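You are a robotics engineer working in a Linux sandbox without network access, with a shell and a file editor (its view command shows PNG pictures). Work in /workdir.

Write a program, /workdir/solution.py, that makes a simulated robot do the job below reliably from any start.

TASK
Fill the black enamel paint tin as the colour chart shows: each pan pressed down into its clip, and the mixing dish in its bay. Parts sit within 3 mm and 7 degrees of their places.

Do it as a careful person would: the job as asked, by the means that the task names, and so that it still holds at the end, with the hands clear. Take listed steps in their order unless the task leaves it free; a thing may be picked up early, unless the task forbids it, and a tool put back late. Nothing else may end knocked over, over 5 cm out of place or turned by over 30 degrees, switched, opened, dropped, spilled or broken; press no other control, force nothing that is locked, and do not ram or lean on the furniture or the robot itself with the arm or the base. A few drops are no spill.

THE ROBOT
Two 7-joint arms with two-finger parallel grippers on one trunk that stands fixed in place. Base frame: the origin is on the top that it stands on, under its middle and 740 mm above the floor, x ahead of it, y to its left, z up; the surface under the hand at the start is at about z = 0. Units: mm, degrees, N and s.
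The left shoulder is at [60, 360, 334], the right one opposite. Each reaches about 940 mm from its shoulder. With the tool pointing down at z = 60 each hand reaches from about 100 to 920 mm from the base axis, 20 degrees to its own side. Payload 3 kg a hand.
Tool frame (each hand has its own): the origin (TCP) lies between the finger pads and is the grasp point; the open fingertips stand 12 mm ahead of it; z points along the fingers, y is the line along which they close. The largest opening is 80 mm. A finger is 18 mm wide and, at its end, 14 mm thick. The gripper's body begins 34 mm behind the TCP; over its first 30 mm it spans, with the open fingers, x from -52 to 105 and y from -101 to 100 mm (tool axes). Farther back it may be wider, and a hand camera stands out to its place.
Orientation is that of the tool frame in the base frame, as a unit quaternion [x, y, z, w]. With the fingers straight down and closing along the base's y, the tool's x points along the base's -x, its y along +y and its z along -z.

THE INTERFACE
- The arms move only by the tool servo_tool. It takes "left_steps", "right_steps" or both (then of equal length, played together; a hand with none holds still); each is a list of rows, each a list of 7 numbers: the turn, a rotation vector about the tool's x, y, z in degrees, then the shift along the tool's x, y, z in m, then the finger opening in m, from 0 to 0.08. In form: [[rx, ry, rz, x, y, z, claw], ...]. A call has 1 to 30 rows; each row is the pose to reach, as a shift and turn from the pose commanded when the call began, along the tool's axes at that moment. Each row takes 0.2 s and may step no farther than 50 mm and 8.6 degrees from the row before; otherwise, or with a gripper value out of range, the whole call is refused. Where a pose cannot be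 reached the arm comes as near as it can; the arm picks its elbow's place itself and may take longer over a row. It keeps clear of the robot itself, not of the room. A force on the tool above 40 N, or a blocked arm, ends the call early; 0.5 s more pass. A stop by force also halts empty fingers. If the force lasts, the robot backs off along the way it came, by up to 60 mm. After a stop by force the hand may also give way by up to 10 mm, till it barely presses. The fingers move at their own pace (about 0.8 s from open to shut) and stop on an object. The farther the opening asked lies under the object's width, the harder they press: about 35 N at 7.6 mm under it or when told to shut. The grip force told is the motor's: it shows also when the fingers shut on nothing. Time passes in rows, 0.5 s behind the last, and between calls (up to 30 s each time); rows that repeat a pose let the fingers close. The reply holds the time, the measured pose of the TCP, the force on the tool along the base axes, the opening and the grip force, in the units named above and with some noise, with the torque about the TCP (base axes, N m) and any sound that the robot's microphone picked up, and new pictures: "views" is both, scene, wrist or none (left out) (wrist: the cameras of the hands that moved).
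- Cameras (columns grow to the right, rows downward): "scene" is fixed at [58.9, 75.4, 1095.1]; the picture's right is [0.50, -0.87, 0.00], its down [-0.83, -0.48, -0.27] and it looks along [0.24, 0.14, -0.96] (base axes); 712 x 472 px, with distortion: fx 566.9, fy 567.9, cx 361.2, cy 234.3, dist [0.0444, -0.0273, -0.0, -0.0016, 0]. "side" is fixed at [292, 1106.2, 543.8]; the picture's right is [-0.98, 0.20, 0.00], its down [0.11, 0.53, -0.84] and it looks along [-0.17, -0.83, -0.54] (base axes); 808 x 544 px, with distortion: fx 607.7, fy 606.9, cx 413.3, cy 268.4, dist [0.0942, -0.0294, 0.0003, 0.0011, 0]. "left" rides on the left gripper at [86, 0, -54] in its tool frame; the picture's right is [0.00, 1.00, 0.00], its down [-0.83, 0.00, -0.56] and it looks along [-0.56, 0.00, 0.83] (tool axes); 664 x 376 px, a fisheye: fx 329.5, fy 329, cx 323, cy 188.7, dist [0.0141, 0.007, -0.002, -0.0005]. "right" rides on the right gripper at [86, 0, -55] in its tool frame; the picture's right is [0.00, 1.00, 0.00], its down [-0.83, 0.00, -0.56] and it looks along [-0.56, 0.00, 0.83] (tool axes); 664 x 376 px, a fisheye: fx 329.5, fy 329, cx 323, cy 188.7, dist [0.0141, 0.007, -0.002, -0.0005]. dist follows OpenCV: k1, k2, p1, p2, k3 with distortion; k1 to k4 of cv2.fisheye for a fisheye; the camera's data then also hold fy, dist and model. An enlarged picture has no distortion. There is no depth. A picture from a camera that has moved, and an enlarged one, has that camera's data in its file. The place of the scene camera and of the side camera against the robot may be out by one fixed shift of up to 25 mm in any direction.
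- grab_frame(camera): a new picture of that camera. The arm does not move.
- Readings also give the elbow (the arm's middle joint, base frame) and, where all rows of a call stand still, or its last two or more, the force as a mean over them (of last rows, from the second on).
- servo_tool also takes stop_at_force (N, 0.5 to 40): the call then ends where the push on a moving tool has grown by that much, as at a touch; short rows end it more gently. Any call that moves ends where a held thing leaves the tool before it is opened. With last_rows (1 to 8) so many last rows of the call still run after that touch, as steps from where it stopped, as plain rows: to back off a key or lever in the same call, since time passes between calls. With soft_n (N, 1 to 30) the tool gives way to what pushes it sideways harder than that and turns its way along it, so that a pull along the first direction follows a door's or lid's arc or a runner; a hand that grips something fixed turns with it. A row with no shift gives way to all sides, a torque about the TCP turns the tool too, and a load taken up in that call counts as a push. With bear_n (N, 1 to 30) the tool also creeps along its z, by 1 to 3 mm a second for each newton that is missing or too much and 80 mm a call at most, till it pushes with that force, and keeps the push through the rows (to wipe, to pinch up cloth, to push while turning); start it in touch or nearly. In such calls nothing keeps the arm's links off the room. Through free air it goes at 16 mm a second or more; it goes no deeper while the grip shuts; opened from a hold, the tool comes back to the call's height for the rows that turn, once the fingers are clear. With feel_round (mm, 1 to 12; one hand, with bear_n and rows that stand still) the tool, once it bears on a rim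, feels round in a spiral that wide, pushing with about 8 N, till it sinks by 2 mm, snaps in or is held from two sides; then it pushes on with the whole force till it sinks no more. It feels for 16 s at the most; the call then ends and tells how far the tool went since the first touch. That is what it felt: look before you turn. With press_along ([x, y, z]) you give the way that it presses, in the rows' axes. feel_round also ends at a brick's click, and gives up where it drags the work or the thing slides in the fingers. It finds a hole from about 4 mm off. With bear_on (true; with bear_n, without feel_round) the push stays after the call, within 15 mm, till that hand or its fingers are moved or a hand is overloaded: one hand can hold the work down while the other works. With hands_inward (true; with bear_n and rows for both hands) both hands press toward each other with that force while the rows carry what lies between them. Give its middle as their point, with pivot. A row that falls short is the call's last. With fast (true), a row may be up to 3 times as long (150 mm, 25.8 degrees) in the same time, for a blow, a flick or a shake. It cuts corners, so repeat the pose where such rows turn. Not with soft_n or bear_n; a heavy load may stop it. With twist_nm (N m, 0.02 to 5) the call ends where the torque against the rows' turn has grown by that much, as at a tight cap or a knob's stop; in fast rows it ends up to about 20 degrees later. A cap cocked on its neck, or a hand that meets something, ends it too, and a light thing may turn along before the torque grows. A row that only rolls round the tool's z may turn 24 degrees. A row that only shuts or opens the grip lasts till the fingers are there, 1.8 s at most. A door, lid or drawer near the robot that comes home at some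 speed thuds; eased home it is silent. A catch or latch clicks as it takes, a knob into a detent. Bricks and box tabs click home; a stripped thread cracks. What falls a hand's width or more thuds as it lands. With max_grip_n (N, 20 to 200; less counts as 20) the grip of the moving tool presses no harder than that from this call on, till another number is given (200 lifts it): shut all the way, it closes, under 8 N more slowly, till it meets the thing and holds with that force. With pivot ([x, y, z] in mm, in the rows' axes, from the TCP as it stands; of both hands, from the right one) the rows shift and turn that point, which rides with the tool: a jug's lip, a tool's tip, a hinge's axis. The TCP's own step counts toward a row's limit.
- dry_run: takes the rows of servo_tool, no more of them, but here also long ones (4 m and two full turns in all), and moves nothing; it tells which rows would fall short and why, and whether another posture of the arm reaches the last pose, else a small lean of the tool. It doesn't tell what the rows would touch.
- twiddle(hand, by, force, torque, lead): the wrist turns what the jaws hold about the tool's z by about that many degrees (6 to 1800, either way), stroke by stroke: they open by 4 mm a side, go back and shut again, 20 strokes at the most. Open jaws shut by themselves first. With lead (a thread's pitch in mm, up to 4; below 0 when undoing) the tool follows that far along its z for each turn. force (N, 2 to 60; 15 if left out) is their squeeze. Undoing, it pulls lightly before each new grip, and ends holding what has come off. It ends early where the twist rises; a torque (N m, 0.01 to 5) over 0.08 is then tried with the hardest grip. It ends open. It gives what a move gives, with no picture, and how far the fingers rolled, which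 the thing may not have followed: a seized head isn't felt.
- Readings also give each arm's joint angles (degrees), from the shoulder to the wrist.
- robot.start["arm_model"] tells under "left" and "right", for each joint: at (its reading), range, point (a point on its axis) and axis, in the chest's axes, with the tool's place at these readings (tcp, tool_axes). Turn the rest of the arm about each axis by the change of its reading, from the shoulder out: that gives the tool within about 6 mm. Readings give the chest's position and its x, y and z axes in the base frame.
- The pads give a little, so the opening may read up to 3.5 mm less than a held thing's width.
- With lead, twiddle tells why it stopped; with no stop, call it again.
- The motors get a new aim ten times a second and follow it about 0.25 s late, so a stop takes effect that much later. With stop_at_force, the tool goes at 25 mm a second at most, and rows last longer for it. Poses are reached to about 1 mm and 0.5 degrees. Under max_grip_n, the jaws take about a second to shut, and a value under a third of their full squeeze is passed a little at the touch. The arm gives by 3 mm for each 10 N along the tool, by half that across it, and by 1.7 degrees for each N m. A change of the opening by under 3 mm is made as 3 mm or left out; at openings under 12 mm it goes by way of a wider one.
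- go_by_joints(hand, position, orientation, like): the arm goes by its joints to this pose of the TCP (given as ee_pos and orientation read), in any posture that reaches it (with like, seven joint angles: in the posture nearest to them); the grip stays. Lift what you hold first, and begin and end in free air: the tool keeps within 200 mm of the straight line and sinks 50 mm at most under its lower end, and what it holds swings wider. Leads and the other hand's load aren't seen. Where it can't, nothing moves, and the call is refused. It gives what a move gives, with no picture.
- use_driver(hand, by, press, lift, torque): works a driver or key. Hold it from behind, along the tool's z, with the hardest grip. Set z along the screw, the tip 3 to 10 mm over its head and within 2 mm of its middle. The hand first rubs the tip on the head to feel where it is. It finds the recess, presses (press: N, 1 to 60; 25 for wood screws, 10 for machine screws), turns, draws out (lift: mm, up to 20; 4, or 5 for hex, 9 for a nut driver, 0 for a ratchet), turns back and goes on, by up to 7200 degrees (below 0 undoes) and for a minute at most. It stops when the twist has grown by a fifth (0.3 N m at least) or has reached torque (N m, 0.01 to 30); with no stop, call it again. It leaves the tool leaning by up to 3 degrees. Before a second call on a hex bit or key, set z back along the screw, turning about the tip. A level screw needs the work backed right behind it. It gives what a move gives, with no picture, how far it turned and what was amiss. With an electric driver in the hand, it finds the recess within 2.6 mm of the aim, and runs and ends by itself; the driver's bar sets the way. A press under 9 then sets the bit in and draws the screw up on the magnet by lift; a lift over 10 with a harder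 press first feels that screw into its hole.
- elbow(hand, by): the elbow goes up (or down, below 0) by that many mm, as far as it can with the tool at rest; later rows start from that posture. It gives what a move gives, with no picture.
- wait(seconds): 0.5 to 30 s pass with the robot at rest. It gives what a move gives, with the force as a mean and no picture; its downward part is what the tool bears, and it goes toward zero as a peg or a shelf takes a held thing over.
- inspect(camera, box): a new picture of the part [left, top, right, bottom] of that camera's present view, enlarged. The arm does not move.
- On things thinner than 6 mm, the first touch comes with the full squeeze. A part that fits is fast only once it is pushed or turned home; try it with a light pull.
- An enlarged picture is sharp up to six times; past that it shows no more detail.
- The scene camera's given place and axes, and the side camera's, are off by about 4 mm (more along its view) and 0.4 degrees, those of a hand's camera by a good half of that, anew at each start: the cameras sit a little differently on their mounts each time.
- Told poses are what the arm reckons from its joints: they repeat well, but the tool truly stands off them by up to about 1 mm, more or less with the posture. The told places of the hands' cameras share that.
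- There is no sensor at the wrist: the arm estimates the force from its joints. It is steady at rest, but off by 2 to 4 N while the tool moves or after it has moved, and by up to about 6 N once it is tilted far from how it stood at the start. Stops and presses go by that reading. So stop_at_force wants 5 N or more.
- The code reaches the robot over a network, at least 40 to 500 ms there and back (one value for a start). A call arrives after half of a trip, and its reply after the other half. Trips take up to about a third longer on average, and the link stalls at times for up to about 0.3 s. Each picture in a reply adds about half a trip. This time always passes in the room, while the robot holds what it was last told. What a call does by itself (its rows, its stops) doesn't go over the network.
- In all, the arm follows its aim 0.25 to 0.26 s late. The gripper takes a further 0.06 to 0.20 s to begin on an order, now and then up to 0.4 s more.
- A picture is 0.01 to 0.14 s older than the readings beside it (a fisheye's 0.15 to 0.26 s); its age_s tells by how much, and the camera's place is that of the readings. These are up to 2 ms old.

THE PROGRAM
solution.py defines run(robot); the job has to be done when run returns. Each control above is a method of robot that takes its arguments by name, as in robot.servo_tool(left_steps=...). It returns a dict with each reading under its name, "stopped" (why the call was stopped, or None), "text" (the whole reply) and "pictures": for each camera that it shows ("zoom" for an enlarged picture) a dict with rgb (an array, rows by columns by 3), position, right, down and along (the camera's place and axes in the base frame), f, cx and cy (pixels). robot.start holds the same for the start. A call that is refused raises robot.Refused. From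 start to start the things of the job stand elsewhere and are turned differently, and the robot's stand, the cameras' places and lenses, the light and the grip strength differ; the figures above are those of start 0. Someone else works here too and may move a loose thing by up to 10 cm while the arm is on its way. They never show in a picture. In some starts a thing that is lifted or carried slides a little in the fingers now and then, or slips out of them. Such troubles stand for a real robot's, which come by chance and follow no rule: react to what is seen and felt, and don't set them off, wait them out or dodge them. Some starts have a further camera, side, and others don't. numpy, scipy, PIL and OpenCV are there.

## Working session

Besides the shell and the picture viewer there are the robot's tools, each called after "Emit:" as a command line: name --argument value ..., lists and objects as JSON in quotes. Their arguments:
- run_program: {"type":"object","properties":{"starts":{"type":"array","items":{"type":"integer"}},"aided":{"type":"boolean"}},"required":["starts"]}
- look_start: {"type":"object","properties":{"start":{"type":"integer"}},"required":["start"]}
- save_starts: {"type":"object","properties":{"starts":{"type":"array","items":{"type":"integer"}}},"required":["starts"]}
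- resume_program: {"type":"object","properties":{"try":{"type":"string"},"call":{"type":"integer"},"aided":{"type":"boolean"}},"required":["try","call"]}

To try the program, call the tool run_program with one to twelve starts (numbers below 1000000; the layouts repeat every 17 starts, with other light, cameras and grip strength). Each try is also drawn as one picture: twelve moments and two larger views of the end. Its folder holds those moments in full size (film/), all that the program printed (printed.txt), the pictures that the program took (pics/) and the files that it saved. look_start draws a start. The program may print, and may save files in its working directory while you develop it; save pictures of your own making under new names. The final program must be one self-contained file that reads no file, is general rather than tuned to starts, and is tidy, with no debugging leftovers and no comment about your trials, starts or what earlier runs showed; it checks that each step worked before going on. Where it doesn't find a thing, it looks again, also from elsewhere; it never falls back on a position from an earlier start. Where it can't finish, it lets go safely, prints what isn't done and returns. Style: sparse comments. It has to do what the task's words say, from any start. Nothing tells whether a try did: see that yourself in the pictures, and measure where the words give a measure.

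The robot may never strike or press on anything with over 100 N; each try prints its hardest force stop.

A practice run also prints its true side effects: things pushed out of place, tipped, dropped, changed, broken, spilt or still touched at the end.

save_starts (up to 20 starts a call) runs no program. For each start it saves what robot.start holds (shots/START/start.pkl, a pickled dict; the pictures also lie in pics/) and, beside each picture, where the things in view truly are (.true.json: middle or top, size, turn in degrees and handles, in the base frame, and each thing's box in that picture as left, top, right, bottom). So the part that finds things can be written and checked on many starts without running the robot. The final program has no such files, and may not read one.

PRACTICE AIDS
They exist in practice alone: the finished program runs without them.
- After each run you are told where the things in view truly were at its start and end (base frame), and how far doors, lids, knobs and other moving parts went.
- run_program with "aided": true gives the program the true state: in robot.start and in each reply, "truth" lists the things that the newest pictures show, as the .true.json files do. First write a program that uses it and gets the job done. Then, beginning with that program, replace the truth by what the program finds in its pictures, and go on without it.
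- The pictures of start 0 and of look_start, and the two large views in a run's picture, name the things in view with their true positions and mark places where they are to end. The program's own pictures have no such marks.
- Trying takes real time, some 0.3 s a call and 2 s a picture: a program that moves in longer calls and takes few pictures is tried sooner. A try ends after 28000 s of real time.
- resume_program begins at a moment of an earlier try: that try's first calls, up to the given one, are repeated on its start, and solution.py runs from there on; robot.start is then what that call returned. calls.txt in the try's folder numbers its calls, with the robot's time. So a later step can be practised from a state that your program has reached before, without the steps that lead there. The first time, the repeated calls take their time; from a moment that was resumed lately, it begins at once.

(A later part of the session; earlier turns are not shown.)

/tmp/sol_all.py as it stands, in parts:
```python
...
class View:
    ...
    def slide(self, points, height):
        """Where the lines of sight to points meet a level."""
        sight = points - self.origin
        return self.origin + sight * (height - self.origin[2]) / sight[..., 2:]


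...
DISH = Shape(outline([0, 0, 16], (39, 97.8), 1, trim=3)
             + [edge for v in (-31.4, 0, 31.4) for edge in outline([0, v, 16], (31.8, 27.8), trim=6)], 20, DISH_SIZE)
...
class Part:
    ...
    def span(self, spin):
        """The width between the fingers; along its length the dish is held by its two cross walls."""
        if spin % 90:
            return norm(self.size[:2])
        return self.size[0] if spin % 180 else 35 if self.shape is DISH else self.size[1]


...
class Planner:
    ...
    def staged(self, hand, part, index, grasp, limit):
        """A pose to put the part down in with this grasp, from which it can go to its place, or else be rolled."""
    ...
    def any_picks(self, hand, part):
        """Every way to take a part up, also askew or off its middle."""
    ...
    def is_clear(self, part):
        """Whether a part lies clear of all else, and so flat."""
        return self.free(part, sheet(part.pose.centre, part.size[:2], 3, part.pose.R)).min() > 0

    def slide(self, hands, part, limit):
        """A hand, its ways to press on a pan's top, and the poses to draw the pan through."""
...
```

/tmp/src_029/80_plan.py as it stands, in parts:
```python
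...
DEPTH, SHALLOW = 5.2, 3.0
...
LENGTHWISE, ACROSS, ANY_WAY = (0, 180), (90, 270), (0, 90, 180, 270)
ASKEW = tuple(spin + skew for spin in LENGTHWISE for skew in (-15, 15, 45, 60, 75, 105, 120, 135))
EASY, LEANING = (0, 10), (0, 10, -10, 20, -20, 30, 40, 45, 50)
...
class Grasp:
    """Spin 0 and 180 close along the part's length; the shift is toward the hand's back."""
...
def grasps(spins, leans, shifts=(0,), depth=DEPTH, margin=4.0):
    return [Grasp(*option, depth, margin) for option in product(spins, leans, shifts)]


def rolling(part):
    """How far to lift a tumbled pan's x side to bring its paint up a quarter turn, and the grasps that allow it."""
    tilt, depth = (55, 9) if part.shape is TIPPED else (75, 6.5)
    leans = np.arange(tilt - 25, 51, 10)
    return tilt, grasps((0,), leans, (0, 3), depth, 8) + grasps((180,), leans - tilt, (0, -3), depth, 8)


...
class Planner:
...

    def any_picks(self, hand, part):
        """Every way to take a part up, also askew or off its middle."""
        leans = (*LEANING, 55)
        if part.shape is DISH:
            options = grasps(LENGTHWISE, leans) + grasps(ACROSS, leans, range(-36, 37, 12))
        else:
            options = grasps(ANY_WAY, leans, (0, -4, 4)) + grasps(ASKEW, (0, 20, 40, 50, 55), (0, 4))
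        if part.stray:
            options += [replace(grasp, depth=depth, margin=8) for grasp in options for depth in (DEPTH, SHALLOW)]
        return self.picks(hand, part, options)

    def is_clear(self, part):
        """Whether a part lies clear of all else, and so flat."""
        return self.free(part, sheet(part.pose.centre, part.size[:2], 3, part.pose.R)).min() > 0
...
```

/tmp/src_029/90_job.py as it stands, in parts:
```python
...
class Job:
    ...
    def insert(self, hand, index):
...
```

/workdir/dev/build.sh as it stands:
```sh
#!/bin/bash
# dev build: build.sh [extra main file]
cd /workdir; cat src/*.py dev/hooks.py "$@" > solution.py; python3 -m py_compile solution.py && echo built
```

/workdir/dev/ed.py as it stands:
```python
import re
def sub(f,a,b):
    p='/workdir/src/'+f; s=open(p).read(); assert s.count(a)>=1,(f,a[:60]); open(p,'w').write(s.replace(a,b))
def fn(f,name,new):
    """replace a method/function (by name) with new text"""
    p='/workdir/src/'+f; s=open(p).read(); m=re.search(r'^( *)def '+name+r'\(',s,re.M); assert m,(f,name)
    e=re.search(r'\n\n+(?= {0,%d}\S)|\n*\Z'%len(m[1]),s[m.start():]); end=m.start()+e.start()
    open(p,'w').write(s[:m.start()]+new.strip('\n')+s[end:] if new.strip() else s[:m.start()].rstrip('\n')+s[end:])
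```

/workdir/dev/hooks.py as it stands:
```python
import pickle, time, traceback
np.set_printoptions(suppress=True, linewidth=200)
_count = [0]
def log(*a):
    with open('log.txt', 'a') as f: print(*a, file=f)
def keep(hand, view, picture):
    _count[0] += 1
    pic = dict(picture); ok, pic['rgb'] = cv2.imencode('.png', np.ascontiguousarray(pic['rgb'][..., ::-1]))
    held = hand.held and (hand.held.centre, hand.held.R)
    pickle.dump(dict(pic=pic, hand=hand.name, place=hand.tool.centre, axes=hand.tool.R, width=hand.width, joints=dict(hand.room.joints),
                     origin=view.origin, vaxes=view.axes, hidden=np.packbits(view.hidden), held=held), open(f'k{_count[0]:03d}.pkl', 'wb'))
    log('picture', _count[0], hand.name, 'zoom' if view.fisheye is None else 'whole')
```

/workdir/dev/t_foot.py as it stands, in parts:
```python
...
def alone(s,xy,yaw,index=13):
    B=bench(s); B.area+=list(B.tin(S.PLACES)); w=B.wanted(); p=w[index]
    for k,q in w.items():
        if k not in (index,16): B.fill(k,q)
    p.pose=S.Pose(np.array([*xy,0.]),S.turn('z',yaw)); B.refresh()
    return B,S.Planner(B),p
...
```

```bash
cd /workdir && cat src/20_room.py src/60_hand.py
```

```text
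# ---------------------------------------------------------------- obstacles and ways round them

class Room:
    """What the arms must keep clear of."""

    def __init__(self, arms):
        self.arms = arms
        self.solids = {'fixtures': fixtures(arms.values())}
        self.bases = [Solid(arm.foot + [x, -y * np.sign(arm.foot[1]), 38.2 + tall / 2], (172.6, 172.6, tall),
                            rounding=86.3, margin=10.8)
                      for arm in arms.values() for x, y, tall in ((5.3, 6.2, 116.3), (-68.9, 2.1, 75))]
        self.joints, self.refused = {}, []
        self.clutter = None

    def gaps(self, centres, radius, ignore=()):
        """The least distance to any thing for each row of balls, up to 30 mm; the fingers ignore some things."""
        points, size = centres.reshape(-1, 3), np.tile(radius + 2 * (radius > 5), len(centres))
        gap = np.minimum(points[:, 2] - size - 0.5, 30)
        low = np.flatnonzero(points[:, 2] - size < 60)
        for key, solids in self.solids.items():
            for solid in solids:
                reach = np.abs(solid.R) @ solid.half + solid.margin + 30
                near = low if solid.centre[2] + reach[2] < 60 else np.arange(len(points))
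                near = near[size[near] > 8] if key in ignore else near
                near = near[(np.abs(points[near] - solid.centre) < reach + size[near, None]).all(1)]
                gap[near] = np.minimum(gap[near], solid.distance(points[near]) - size[near])
        if self.clutter is not None:
            gap = np.minimum(gap, self.clutter.distance(points) - size)
        return gap.reshape(len(centres), -1).min(1)

    def leeway(self, place, axes, opening):
        """How much nearer to the arms' bases their control would let a hand come, for each pose."""
        corners = place[:, None] + hand_corners(opening) @ axes.transpose(0, 2, 1)
        return np.min([base.distance(corners).min(1) for base in self.bases], 0)

    def hand_gaps(self, tools, opening, ignore=()):
        balls = hand_balls(opening)
        place, axes = np.array([tool.centre for tool in tools]), np.array([tool.R for tool in tools])
        things = self.gaps(place[:, None] + balls[:, :3] @ axes.transpose(0, 2, 1), balls[:, 3], ignore)
        return np.minimum(things, self.leeway(place, axes, opening))

    def clearance(self, arm, q, opening, load=None, ignore=(), other=None):
        """For each posture, the least distance to anything, and that to the robot beyond what its control likes."""
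        place, axes = arm.tool(q)
        hand = hand_balls(opening) if load is None else np.concatenate([hand_balls(opening), load])
        body, leeway = arm.balls(q), self.leeway(place, axes, opening)
        centres = np.concatenate([body, place[:, None] + hand[:, :3] @ axes.transpose(0, 2, 1)], 1)
        radius = np.concatenate([arm.body[:, 3], hand[:, 3]])
        link = np.concatenate([arm.link, np.full(len(hand), 7)])

        def between(part, balls, girth):
            part = part & (radius > 5)
            mine = centres[:, part]
            square = (mine ** 2).sum(2)[..., None] + (balls ** 2).sum(2)[:, None] - 2 * mine @ balls.transpose(0, 2, 1)
            return (np.sqrt(np.maximum(square, 0)) - radius[part, None] - girth).min((1, 2))

        mate = self.mate(arm)
        at = np.array([self.joints[mate.name] if other is None else other], float)
        place, axes = mate.tool(at)
        theirs = np.concatenate([mate.balls(at)[0], place + HAND[:, :3] @ axes[0].T, place])
        trunk, forearm = arm.link <= 2, (arm.link > 2) & (arm.body[:, 2] < 950)
        own = np.array([between(link >= 5, body[:, trunk], arm.body[trunk, 3]),
                        between(link == 7, body[:, trunk], arm.body[trunk, 3]),
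                        between(link == 7, body[:, forearm], arm.body[forearm, 3]),
                        between(link > 0, theirs[None], np.r_[mate.body[:, 3], HAND[:, 3], 55])]).T
        things = np.minimum(self.gaps(centres[:, link > 2], radius[link > 2], ignore), leeway)
        return np.minimum(things, (own - [8, 15, 0, 16]).min(1)), (own - [22, 48, 20, 55]).min(1)

    def shadowed(self, arm, q, lines):
        """Whether the robot or the chart stands in a line of sight, for each posture."""
        mate = self.mate(arm)
        gap = np.min([solid.distance(lines) for key in ('fixtures', 'chart') for solid in self.solids.get(key, ())], 0)
        for who, balls in ((arm, arm.balls(q)), (mate, mate.balls(np.array([self.joints[mate.name]])))):
            gap = np.minimum(gap, (norm(lines[:, :, None] - balls[:, None]) - who.body[:, 3]).min(2))
        return gap.min(1) < 6

    def robot_balls(self):
        balls = beads((0, 0, 30), (0, 0, 90), 52) + beads((-10, 0, 130), (-90, 0, 550), 30) + [[45, 0, 96, 32]]
        for name, arm in self.arms.items():
            balls += beads(arm.foot + 40 * UP, arm.foot + 100 * UP, 70)
            balls += np.c_[arm.balls(self.joints[name][None])[0], arm.body[:, 3] + 4].tolist()
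        return np.array(balls)

    def was_refused(self, arm, q):
        return any(name == arm.name and np.abs(q - old).max() < 12 for name, old in self.refused)

    def mate(self, arm):
        return self.arms['left' if arm.name == 'right' else 'right']

    def route(self, arm, start, goal, opening, load=None):
        """Postures to pass from start to goal: level if that is clear, else round or over things, else searched for."""
        ends = np.array([start, goal])
        end_gaps, end_places = np.array(self.clearance(arm, ends, opening, load)), arm.tool(ends)[0]

        def clear(path, lift=np.inf):
            q = np.concatenate([np.linspace(a, b, int(np.abs(b - a).max() / 1.5) + 2) for a, b in zip(path, path[1:])])
            place = arm.tool(q)[0]
            if load is not None and place[:, 2].max() > end_places[:, 2].max() + lift + 12:
                return False
            needed = np.minimum(end_gaps, 9)[:, None] - 1.5 + norm(place[:, None] - end_places) / 12
            return (np.array(self.clearance(arm, q, opening, load)) > needed.min(2).clip(max=9)).all()

        bows = [turn('z', angle) @ [width, 0, 0] for width in (45, 110) for angle in range(0, 360, 45)]
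        for offset in [0 * UP, 25 * UP, *(bows if load is not None else ()), 70 * UP, 130 * UP, 220 * UP]:
            share = np.linspace(0, 1, max(int(np.abs(goal - start).max() / 50) + 2, 4 * offset[:2].any()))
            even = start + share[:, None] * (goal - start)
            place, axes = arm.tool(even)
            place[:, 2] = np.interp(share, [0, 1], end_places[:, 2])
            q, ok = arm.solve(place + offset, axes, even, 25, 0.3)
            path = [start, *np.where(ok[:, None], q, even)[slice(None) if offset[2] else slice(1, -1)], goal]
            if clear(path):
                return shorten(path, lambda part: clear(part, offset[2]))[1:]
        path = search(arm, start, goal, clear)
        return path and shorten(path, clear)[1:]


def shorten(path, clear):
    short, i = [path[0]], 0
    while i < len(path) - 1:
        i = next((j for j in range(len(path) - 1, i + 1, -1) if clear([path[i], path[j]])), i + 1)
        short.append(path[i])
    return short


def search(arm, start, goal, clear):
    """Grows a tree of postures from each end until they meet."""
    rng = np.random.default_rng(1)
    weight = np.array([1, 1, 0.7, 0.8, 0.4, 0.4, 0.25])
    trees = [[[start]], [[goal]]]

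    def grow(tree, aim, reach):
        branch = min(tree, key=lambda b: norm((b[-1] - aim) * weight))
        share = min(1, reach / (norm((aim - branch[-1]) * weight) + 1e-6))
        step = branch[-1] + share * (aim - branch[-1])
        if not clear([branch[-1], step]):
            return None
        tree.append(branch + [step])
        return tree[-1]

    for k in range(700):
        mine, theirs = trees[k % 2], trees[1 - k % 2]
        aim = start + rng.random() * (goal - start) + rng.normal(size=7) * rng.uniform(8, 45)
        branch = grow(mine, np.clip(aim, arm.low + 4, arm.high - 4), rng.uniform(5, 30))
        while branch and (joined := grow(theirs, branch[-1], 25)):
            if np.allclose(joined[-1], branch[-1]):
                path = branch + joined[-2::-1]
                return path[::-1] if k % 2 else path
    return None


# ---------------------------------------------------------------- driving a hand

LENS = np.array([86.0, 0.0, -54.0])
PARK = np.array([0, -35, 0, 105, 0, 110, -45.0])


class Trouble(Exception):
    """A step did not work; the job looks again and goes on."""


class Hand:
    def __init__(self, robot, room, name):
        self.robot, self.room, self.name, self.arm = robot, room, name, room.arms[name]
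        self.note(robot.start)
        self.aim, self.asked = self.tool, 80.0
        self.part = self.held = self.span = self.taken = None
        self.camera = robot.start['pictures'].get(name) or robot.grab_frame(camera=name)['pictures'][name]
        view = View(self.camera)
        self.mount = self.tool.inverse() @ Pose(view.origin, view.axes)
        self.lens_shift = np.zeros(3)

    def note(self, reply):
        self.tool = Pose(np.array(reply[self.name + '_ee_pos'], float),
                         Rotation.from_quat(reply[self.name + '_orientation']).as_matrix())
        self.width = reply[self.name + '_gripper_width']
        self.joints = self.room.joints[self.name] = np.array(reply[self.name + '_joint angles'], float)
        log('   ', round(reply['time'], 1), self.name[0], self.tool.centre.round(2), 'w', self.width, 'q', *np.int32(self.joints), 'F', reply[self.name + '_ft_force'], reply['stopped'] or '', reply.get('sound') or '')
        return reply['stopped']

    def rows(self, goal, step):
        change = self.aim.inverse() @ goal
        twist = Rotation.from_matrix(change.R).as_rotvec(degrees=True)
        count = int(np.clip(np.ceil(max(norm(change.centre) / step, norm(twist) / 5)), 1, 27))
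        return [np.r_[twist * k / count, change.centre * k / count / 1000, self.asked / 1000].tolist()
                for k in range(1, count + 1)]

    def reaches(self, goal):
        """Whether the hand can go to just above a pose, and down to it."""
        rows = self.rows(goal.moved(12 * UP), 10) + self.rows(goal, 10)[-1:]
        text = self.robot.dry_run(**{self.name + '_steps': rows})['text']
        if 'fall short' in text: log('dry', text[-200:])
        return 'fall short' not in text

    def glide(self, goal, step=10.0, hold=0, **options):
        """A straight move; gives the reason where it was stopped."""
        rows = self.rows(goal, step)
        reply = self.robot.servo_tool(**{self.name + '_steps': rows + rows[-1:] * hold}, **options)
        if stopped := self.note(reply):
            way = goal.centre - self.aim.centre
            goal = goal.moved(way * ((self.tool.centre - goal.centre) @ way) / max(way @ way, 1e-6))
        if 'out of reach' in reply['text']: log('SHORT', (self.tool.centre - goal.centre).round(1))
        self.aim = self.tool if 'out of reach' in reply['text'] or 'now the measured' in (stopped or '') else goal
        return stopped

    def move(self, goal, step=10.0, **options):
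        if stopped := self.glide(goal, step, **options):
            raise Trouble(f'the {self.name} hand was stopped: {stopped}')

    def back_off(self, goal, step=10.0):
        if self.glide(goal, step):
            self.move(goal, step / 2)

    def grip(self, opening):
        if abs(opening - self.asked) > 0.1 or abs(opening - self.width) > 1.5:
            self.asked = opening
            self.glide(self.aim)

    def holds(self):
        return self.width > self.asked + 3

    def load(self):
        """Points on the underside of the held part."""
        if self.part is not None:
            points = self.held(sheet(np.zeros(3), self.part.size[:2], self.part.size[0] / 2).reshape(-1, 3))
            return np.c_[points, np.full(len(points), 2.0)]

    def travel(self, goal):
        """Goes to a posture by a clear way; tells whether it got there."""
        path = self.room.route(self.arm, self.joints, np.array(goal, float), self.width, self.load())
        if path is None: log('no route', self.name, self.joints.round(), np.round(goal))
        for stop in path or ():
            hops = int(np.abs((stop - self.joints) * [1, 1, 1, 1, 0.7, 0.7, 0.3]).max() / 55) + 1
            if not all(self.hop(q) for q in np.linspace(self.joints, stop, hops + 1)[1:]):
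                self.room.refused.append((self.name, goal))
                return False
        return path is not None

    def hop(self, q, splits=2):
        goal = Pose(*(values[0] for values in self.arm.tool(q)))
        try:
            reply = self.robot.go_by_joints(hand=self.name, position=goal.centre.tolist(), like=q.tolist(),
                                            orientation=Rotation.from_matrix(goal.R).as_quat().tolist())
        except self.robot.Refused as refusal:
            log('refused', self.name, q.round(), 'from', self.joints.round(), splits)
            return splits > 0 and self.hop((self.joints + q) / 2, splits - 1) and self.hop(q, splits - 1)
        stopped = self.note(reply)
        self.aim = self.tool if stopped else goal
        if stopped:
            raise Trouble(f'the {self.name} arm was stopped: {stopped}')
        return True

    def park(self):
        return np.abs(self.joints - PARK).max() < 8 or self.travel(PARK)

    def box_round(self, points):
        """The part of the camera's view that shows the points."""
        whole, lens = View(self.camera), self.tool @ self.mount
        whole.origin, whole.axes = lens.centre + self.tool.R @ self.lens_shift, lens.R
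        at = whole.pixels(points).reshape(-1, 2)
        low = np.clip(at.min(0), 0, whole.size - 40)
        return [int(side) for side in np.r_[low, np.clip(at.max(0), low + 40, whole.size)]]

    def picture(self, box=None):
        """A picture of the hand's camera, enlarged to the box if there is one."""
        if box is None:
            picture = self.robot.grab_frame(camera=self.name)['pictures'][self.name]
        else:
            picture = self.robot.inspect(camera=self.name, box=box)['pictures']['zoom']
        view = View(picture, self.tool.R @ self.lens_shift)
        view.tool = self.tool
        finger = np.array([[x, y + self.width / 2, z] for x in (-5, 0, 5) for z in range(8, -36, -4)
                           for y in np.array([5, 8, 12]) + np.clip(-0.7 * (z + 5), 0, 12)], float)
        finger = self.tool(np.concatenate([finger, finger * [1, -1, 1]]))
        view.hide(np.concatenate([np.c_[finger, np.full(len(finger), 6)], self.room.robot_balls()]))
        keep(self, view, picture)
        return view

    def close_up(self, centre, size, R):
        return self.picture(self.box_round(sheet(centre, size, min(size) / 8, R)))

    def take(self, part, held, span):
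        """Notes a part as held, and how it looks between the fingers."""
        self.part, self.held, self.span = part, held, span
        pose = self.tool @ held
        box = self.box_round(sheet(pose(6 * UP), part.size[:2] + 25, 5, pose.R))
        self.taken = (self.tool, pose, box, self.picture(box))

    def sight_held(self):
        """Notes how far a pan has slid down since it was taken, and tells how like its old self it looks."""
        tool, pose, box, before = self.taken
        now = copy(before)
        now.rgb = self.picture(box).rgb
        quarter = max(range(4), key=lambda k: pose.moved(spin=90 * k).R[:, 0] @ tool.R[:, 0])
        facing, between = pose.moved(spin=90 * quarter), (PAN_SIZE[quarter % 2], self.span - 1.5, PAN_SIZE[2])
        sags = np.r_[0, np.arange(-3, 6, 0.25)]
        old = skin(before, facing, between)
        likeness = np.array([skin(now, facing.moved(-sag * UP), between) @ old for sag in sags])
        best = likeness.argmax() if likeness.max() > likeness[0] + 0.08 else 0
        log('held', sags[likeness.argmax()], likeness.max().round(2), likeness[0].round(2), 'SLID' * int(abs(sags[best]) > 0.6))
        self.held = tool.inverse() @ pose.moved(-sags[best] * UP)
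        return likeness[best]

    def calibrate(self, views):
        """Finds where the camera truly sits from the finger pads in its pictures, and corrects them."""
        own = []
        for view in views:
            if view.fisheye is not None:
                own.append(copy(view))
                own[-1].origin, own[-1].axes = view.tool.local(view.origin), view.tool.R.T @ view.axes
                own[-1].hidden = 0 * view.hidden
        pose = Pose(np.zeros(3), np.eye(3))
        for spread, finest in ((6, 1), (2, 0.1)):
            pose, _ = pads(self.width).fit(own, pose, spread * np.eye(3), [], finest=finest)
        self.lens_shift -= pose.centre
        log('lens', self.name, self.lens_shift.round(2))
        for view in views:
            view.origin = view.origin - view.tool.R @ pose.centre

    def face(self, spot, distances=(380, 440, 500), slants=(0, 12, 24, 36), yaws=range(0, 360, 30)):
        """Brings the camera to where it shows a spot; tells whether it got there."""
        options = list(product(distances, slants, yaws))
        distance, slant, _ = np.array(options, float).T
        axes = np.array([pointing_down(yaw, 24 - tilt) for _, tilt, yaw in options])
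        sight = np.array([turn('z', yaw) @ turn('y', -tilt) @ -UP for _, tilt, yaw in options]) * distance[:, None]
        q, index = self.arm.postures(spot - sight - axes @ LENS, axes)
        cost = self.arm.strain(q) + (slant / 3 + distance / 30)[index] + np.abs(q - self.joints).max(1) / 30
        tries = 0
        for k in np.argsort(cost):
            line = spot - sight[index[k]] * np.linspace(0.07, 0.92, 20)[None, :, None]
            if (not self.room.was_refused(self.arm, q[k]) and not self.room.shadowed(self.arm, q[[k]], line)[0]
                    and (np.ravel(self.room.clearance(self.arm, q[[k]], self.width, self.load())) > [10, -15]).all()):
                if self.travel(q[k]):
                    return True
                if (tries := tries + 1) == 4:
                    break
        return False
```

```bash
cd /workdir && cat dev/t_plan.py | head -40; cat > dev/t_foot2.py <<'EOF'
import sys; sys.path.insert(0,'/workdir/dev')
from t_foot import *
def verdict(B,P,p,index=13):
    hands=list(B.hands.values()); t=time.time()
    found=[(picks,h) for h in hands if (picks:=P.any_picks(h,p))]
    out=''
    for picks,h in sorted(found,key=lambda x:x[0][0].cost)[:1]:
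        g=picks[0].choice
        out+=f'pick {h.name[0]} s{g.spin} l{g.lean} sh{g.shift} c{picks[0].cost:.0f} staged={P.staged(h,p,index,g,60) is not None} '
    if min([pk[0].cost for pk,_ in found],default=999)>25:
        plan=P.slide(hands,p,135)
        if plan: c=plan[1][0].choice; out+=f'slide {plan[0].name[0]} s{c.spin} l{c.lean} r{c.roll} sh{c.shift} c{plan[1][0].cost:.0f} n{len(plan[2])}'
        else: out+='noslide'
    return out+f' {time.time()-t:.0f}s'
if __name__=='__main__':
    for s,xy,yaw in eval(sys.argv[1]):
        B,P,p=alone(s,xy,yaw)
        print(s,np.round(xy),yaw,'clear' if P.is_clear(p) else 'TOUCH',verdict(B,P,p),flush=True)
EOF
dev/build.sh && python3 dev/t_foot2.py "[(5,(165,362),171),(5,(170,362),171),(5,(175,362),171),(5,(165,362),80),(5,(165,362),45)]"
```

```text
import sys,time; sys.path.insert(0,'dev')
from kv import *
from fake import Fake
from multiprocessing import Pool
cv2.setNumThreads(1)
np.set_printoptions(suppress=True,linewidth=200)
S=loadsrc('80')
ORDER='lemon orange scarlet rose violet cobalt sky teal lime forest ochre sienna maroon grey black white dish'.split()
def bench(s):
    S.log=lambda *a:None
    B=S.Bench(Fake(S,s)); d=pickle.load(open(f'/workdir/benches/new{s}.pkl','rb'))
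    B.tin,B.chart,B.loose=d['tin'],d['chart'],[S.Part(S.DISH if c is None else S.PAN,S.Pose(p,R),c) for p,R,c in d['loose']]; B.clutter.rims,B.clutter.tops=d['rims'],d['tops']; G=B.clutter.ground; B.clutter.tops[(G[...,0]<25)&(abs(G[...,1])<470)]=0; B.clutter.update(); B.room.clutter=B.clutter; B.refresh()
    B.area=[p.pose.centre for p in B.loose]
    return B
def job(s):
    B=bench(s); P=S.Planner(B); t=time.time(); out=[]
    for k,p in B.wanted().items():
        def best(f):
            r=[(x[0].cost,h.name,x[0].choice) for h in B.hands.values() if (x:=f(h))]
            return min(r,key=lambda a:a[0]) if r else None
        def fm(b): return f'{b[1][0]}{b[0]:.0f}/{b[2].spin},{b[2].lean},{b[2].shift}'
        b=best(lambda h:P.direct(h,p,k,S.EASY))
        if b and b[0]<25: continue
        b=best(lambda h:P.direct(h,p,k,S.LEANING,(0,-3,3)))
        if b and b[0]<38: continue
        c=best(lambda h:P.any_picks(h,p))
        txt=f'{ORDER[k]}{p.pose.centre[:2].round()}:{b and fm(b)}'
        if c:
            st=P.staged(B.hands[c[1]],p,k,c[2],25) or P.staged(B.hands[c[1]],p,k,c[2],45); txt+=f' STAGE {fm(c)}'+('' if st else ' NOWHERE')
        if not c or c[0]>25:
            e=P.slide(list(B.hands.values()),p,100)
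            txt+=f' PULL {e and (e[2][-1].centre[:2].round().tolist(),round(S.wrap(S.yaw_of(e[2][-1].R)-S.yaw_of(e[2][0].R))),e[0].name,round(e[1][0].cost),e[1][0].choice)}'
        out.append(txt)
    print(s,round(time.time()-t),'; '.join(out),flush=True)
if __name__=='__main__':
  with Pool(2) as P: R=P.map(job,eval(sys.argv[1]) if len(sys.argv)>1 else range(17),1)
built
5 [165 362] 171 clear noslide 1s
5 [170 362] 171 clear pick r s180 l55 sh4 c33 staged=True slide r s160 l40 r-12 sh3.5 c27 n3 3s
5 [175 362] 171 clear pick r s180 l55 sh0 c28 staged=True slide r s160 l40 r-12 sh3.5 c21 n3 3s
5 [165 362] 80 clear noslide 1s
5 [165 362] 45 clear noslide 1s
```

```bash
cd /workdir && grep -n "PAN_SIZE =" src/* && grep -n "def span" -A6 src/*.py && python3 - <<'EOF'
import sys; sys.path.insert(0,'/workdir/dev')
from ed import *
sub('80_plan.py',"""            options += [replace(grasp, depth=depth, margin=8) for grasp in options for depth in (DEPTH, SHALLOW)]
        return self.picks(hand, part, options)
""","""            options += [replace(grasp, depth=depth, margin=8) for grasp in options for depth in (DEPTH, SHALLOW)]
        return self.picks(hand, part, options) or self.picks(hand, part, by_the_edge(part))
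""")
sub('80_plan.py','''def rolling(part):
''','''def by_the_edge(part):
    """Grasps as far off the middle as still holds, for a part close to an arm's base."""
    return [Grasp(spin + skew, lean, part.span(spin + 90) / 2 - inset)
            for spin, skew, lean, inset in product(ANY_WAY, (0, -15, 15, -30, 30), (50, 55), (2, 4, 7))]


def rolling(part):
''')
EOF
dev/build.sh && python3 dev/t_foot2.py "[(5,(x,362),y) for x in (165,160,155) for y in (171,150,135,120,100,80,60,45,30)]"
```

```text
built
5 [165 362] 171 clear noslide 1s
5 [165 362] 150 clear noslide 1s
5 [165 362] 135 clear noslide 1s
5 [165 362] 120 clear noslide 1s
5 [165 362] 100 clear noslide 1s
5 [165 362] 80 clear noslide 1s
5 [165 362] 60 clear noslide 1s
5 [165 362] 45 clear noslide 1s
5 [165 362] 30 clear noslide 1s
5 [160 362] 171 clear noslide 1s
5 [160 362] 150 clear noslide 1s
5 [160 362] 135 clear noslide 1s
5 [160 362] 120 clear noslide 1s
5 [160 362] 100 clear noslide 1s
5 [160 362] 80 clear noslide 1s
5 [160 362] 60 clear noslide 1s
5 [160 362] 45 clear noslide 0s
5 [160 362] 30 clear noslide 1s
5 [155 362] 171 clear noslide 1s
5 [155 362] 150 clear noslide 1s
5 [155 362] 135 clear noslide 1s
5 [155 362] 120 clear noslide 1s
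5 [155 362] 100 clear noslide 1s
5 [155 362] 80 clear noslide 1s
5 [155 362] 60 clear noslide 1s
5 [155 362] 45 clear noslide 1s
5 [155 362] 30 clear noslide 1s
```

```bash
cd /workdir && grep -n "PAN_SIZE" src/40* | head -3; grep -n "def span" -A6 src/*.py; python3 - <<'EOF'
import sys; sys.path.insert(0,'/workdir/dev')
from ed import *
sub('80_plan.py',"""            options += [replace(grasp, depth=depth, margin=8) for grasp in options for depth in (DEPTH, SHALLOW)]
        return self.picks(hand, part, options)
""","""            options += [replace(grasp, depth=depth, margin=8) for grasp in options for depth in (DEPTH, SHALLOW)]
        return self.picks(hand, part, options) or self.picks(hand, part, by_the_edge(part))
""")
sub('80_plan.py','''def rolling(part):
''','''def by_the_edge(part):
    """Grasps as far off the middle as still holds, for a part close to an arm's base."""
    return [Grasp(spin + skew, lean, part.span(spin + 90) / 2 - inset)
            for spin, skew, lean, inset in product(ANY_WAY, (0, -15, 15, -30, 30), (50, 55), (2, 4, 7))]


def rolling(part):
''')
EOF
dev/build.sh && python3 dev/t_foot2.py "[(5,(x,362),y) for x in (165,160,155) for y in (171,150,135,120,100,80,60,45,30)]"
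```

```text
3:PAN_SIZE, DISH_SIZE = np.array([19.0, 30.0, 12.0]), np.array([40.0, 100.0, 16.0])
21:PAN = Shape(outline([0, 0, 12], (18.8, 29.7), 1, trim=1) + outline([0, 0, 12], (17, 27.9), -1, trim=1), 10, PAN_SIZE)
25:FLIPPED, TIPPED = block(PAN_SIZE), block(PAN_SIZE[::-1])
src/40_things.py:96:    def span(self, spin):
src/40_things.py-97-        """The width between the fingers; along its length the dish is held by its two cross walls."""
src/40_things.py-98-        if spin % 90:
src/40_things.py-99-            return norm(self.size[:2])
src/40_things.py-100-        return self.size[0] if spin % 180 else 35 if self.shape is DISH else self.size[1]
src/40_things.py-101-
src/40_things.py-102-
built
5 [165 362] 171 clear pick r s180 l55 sh7.5 c41 staged=True noslide 1s
5 [165 362] 150 clear pick l s210 l55 sh7.5 c47 staged=True noslide 1s
5 [165 362] 135 clear pick l s240 l55 sh11.0 c46 staged=True noslide 1s
5 [165 362] 120 clear pick l s255 l55 sh11.0 c43 staged=True noslide 1s
5 [165 362] 100 clear pick l s270 l55 sh11.0 c36 staged=True noslide 1s
5 [165 362] 80 clear pick r s270 l55 sh13.0 c32 staged=True noslide 1s
5 [165 362] 60 clear pick r s285 l55 sh13.0 c41 staged=True noslide 1s
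5 [165 362] 45 clear pick r s300 l55 sh13.0 c44 staged=True noslide 1s
5 [165 362] 30 clear pick l s-30 l55 sh7.5 c47 staged=True noslide 1s
5 [160 362] 171 clear noslide 1s
5 [160 362] 150 clear noslide 1s
5 [160 362] 135 clear pick l s240 l55 sh13.0 c50 staged=True noslide 1s
5 [160 362] 120 clear pick l s255 l55 sh13.0 c47 staged=True noslide 1s
5 [160 362] 100 clear pick l s270 l55 sh13.0 c38 staged=True noslide 1s
5 [160 362] 80 clear pick r s270 l55 sh13.0 c42 staged=True noslide 1s
5 [160 362] 60 clear pick l s300 l55 sh13.0 c48 staged=True noslide 1s
5 [160 362] 45 clear noslide 1s
5 [160 362] 30 clear noslide 1s
5 [155 362] 171 clear noslide 1s
5 [155 362] 150 clear noslide 1s
5 [155 362] 135 clear noslide 1s
5 [155 362] 120 clear noslide 1s
5 [155 362] 100 clear noslide 1s
5 [155 362] 80 clear noslide 1s
5 [155 362] 60 clear noslide 1s
5 [155 362] 45 clear noslide 1s
5 [155 362] 30 clear noslide 1s
```

```bash
cd /workdir && python3 - <<'EOF'
import sys; sys.path.insert(0,'/workdir/dev')
from ed import *
fn('80_plan.py','any_picks','''
    def any_picks(self, hand, part):
        """Every way to take a part up, also askew or off its middle."""
        leans, last_resort = (*LEANING, 55), []
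        if part.shape is DISH:
            options = grasps(LENGTHWISE, leans) + grasps(ACROSS, leans, range(-36, 37, 12))
        else:
            options = grasps(ANY_WAY, leans, (0, -4, 4)) + grasps(ASKEW, (0, 20, 40, 50, 55), (0, 4))
            last_resort = by_the_edge(part)
        if part.stray:
            options += [replace(grasp, depth=depth, margin=8) for grasp in options for depth in (DEPTH, SHALLOW)]
        return self.picks(hand, part, options) or self.picks(hand, part, last_resort)
''')
sub('80_plan.py',"for a part close to an arm's base","for a pan close to an arm's base")
EOF
dev/build.sh && python3 dev/t_foot2.py "[(5,(165,362),171)]"; grep -n "stop" runs/029_start133/calls.txt | head -3; sed -n 1,5p runs/029_start133/calls.txt; cat dev/hooks.py; cat dev/ins3.py
```

```text
built
5 [165 362] 171 clear pick r s180 l55 sh7.5 c41 staged=True noslide 1s
1 1.7 s servo_tool
2 3.1 s servo_tool
3 5.4 s go_by_joints
4 7.2 s go_by_joints
5 7.5 s grab_frame
import pickle, time, traceback
np.set_printoptions(suppress=True, linewidth=200)
_count = [0]
def log(*a):
    with open('log.txt', 'a') as f: print(*a, file=f)
def keep(hand, view, picture):
    _count[0] += 1
    pic = dict(picture); ok, pic['rgb'] = cv2.imencode('.png', np.ascontiguousarray(pic['rgb'][..., ::-1]))
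    held = hand.held and (hand.held.centre, hand.held.R)
    pickle.dump(dict(pic=pic, hand=hand.name, place=hand.tool.centre, axes=hand.tool.R, width=hand.width, joints=dict(hand.room.joints),
                     origin=view.origin, vaxes=view.axes, hidden=np.packbits(view.hidden), held=held), open(f'k{_count[0]:03d}.pkl', 'wb'))
    log('picture', _count[0], hand.name, 'zoom' if view.fisheye is None else 'whole')
import sys,re,glob,numpy as np
np.set_printoptions(suppress=True,linewidth=220)
def vec(s): return np.array(s.split(),float)
rows=[]
for run in sys.argv[1].split(','):
  for f in sorted(glob.glob(f'/workdir/runs/{run}_start*/log.txt')):
    L=open(f).read().split('\n'); st=f.split('start')[1].split('/')[0]; cur=None
    for i,l in enumerate(L):
        if l.startswith('=='):
            cur=dict(st=st,line=i+1,idx=int(l.split()[2]),kind=l.split()[1],lean=(re.search(r'lean=(-?\d+)',l) or [0,0])[1],held=[],seat=[],press=[],jump=None,tr=''); rows.append(cur)
        elif cur is None: continue
        elif l.startswith('held'): cur['held'].append(tuple(map(float,l.split()[1:4])))
        elif l.startswith('seat'):
            cur['seat'].append((int(l.split()[1]),vec(re.search(r'\[(.*)\]',l)[1])[2]))
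            if l.split()[1]=='26':
                p0=vec(re.search(r'\[(.*?)\]',L[i-1])[1])
                for m in L[i+1:i+4]:
                    if (w:=re.search(r' w (\S+)',m)) and float(w[1])>33: cur['jump']=(vec(re.search(r'\[(.*?)\]',m)[1])-p0).round(1); break
        elif l.startswith('press'): cur['press'].append(vec(re.search(r'\[(.*)\]',l)[1])[2])
        elif l.startswith('TROUBLE'): cur['tr']+=l[8:40]
if __name__=='__main__':
  for st in dict.fromkeys(r['st'] for r in rows):
    R=[r for r in rows if r['st']==st and r['seat'] and r['idx']<16]
    print(st,'s8',np.array([r['seat'][0][1] for r in R]).round(1)); print('   s26',np.array([r['seat'][-1][1] for r in R]).round(1),'P',np.array([r['press'][-1] for r in R if r['press']]).round(1), 'dish',[(r['seat'],r['press']) for r in rows if r['st']==st and r['idx']==16 and r['seat']])
  J=sorted([(round(float(np.linalg.norm(r['jump'][:2])),1),r['st'],r['idx']) for r in rows if r['jump'] is not None])[::-1]; print(J[:14])
  H=np.array([r['held'][0] for r in rows if r['held']]); print('like',np.percentile(H[:,1],[0,5,25,50]))
```

View /workdir/runs/029_start133/pics/803_zoom.png

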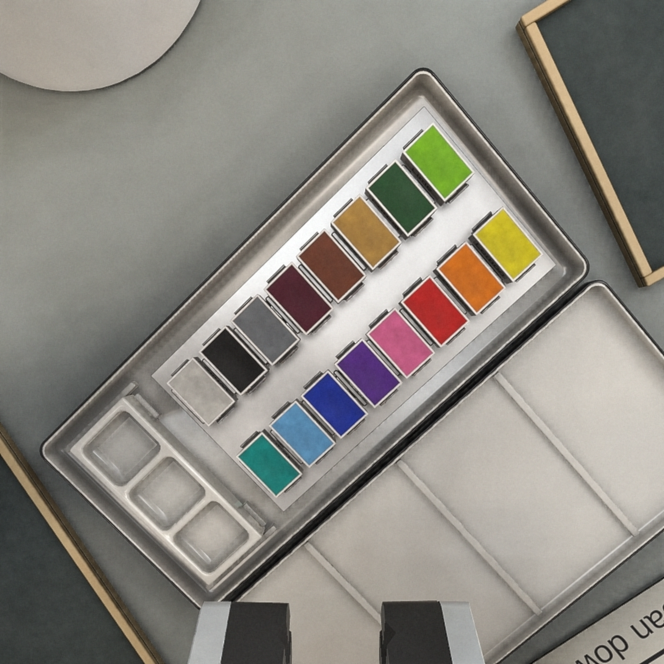

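```bash
cd /workdir; df -h /workdir | tail -1; du -sh runs
```

```text
/dev/vda        252G   14G   68G  17% /
12G	runs
```

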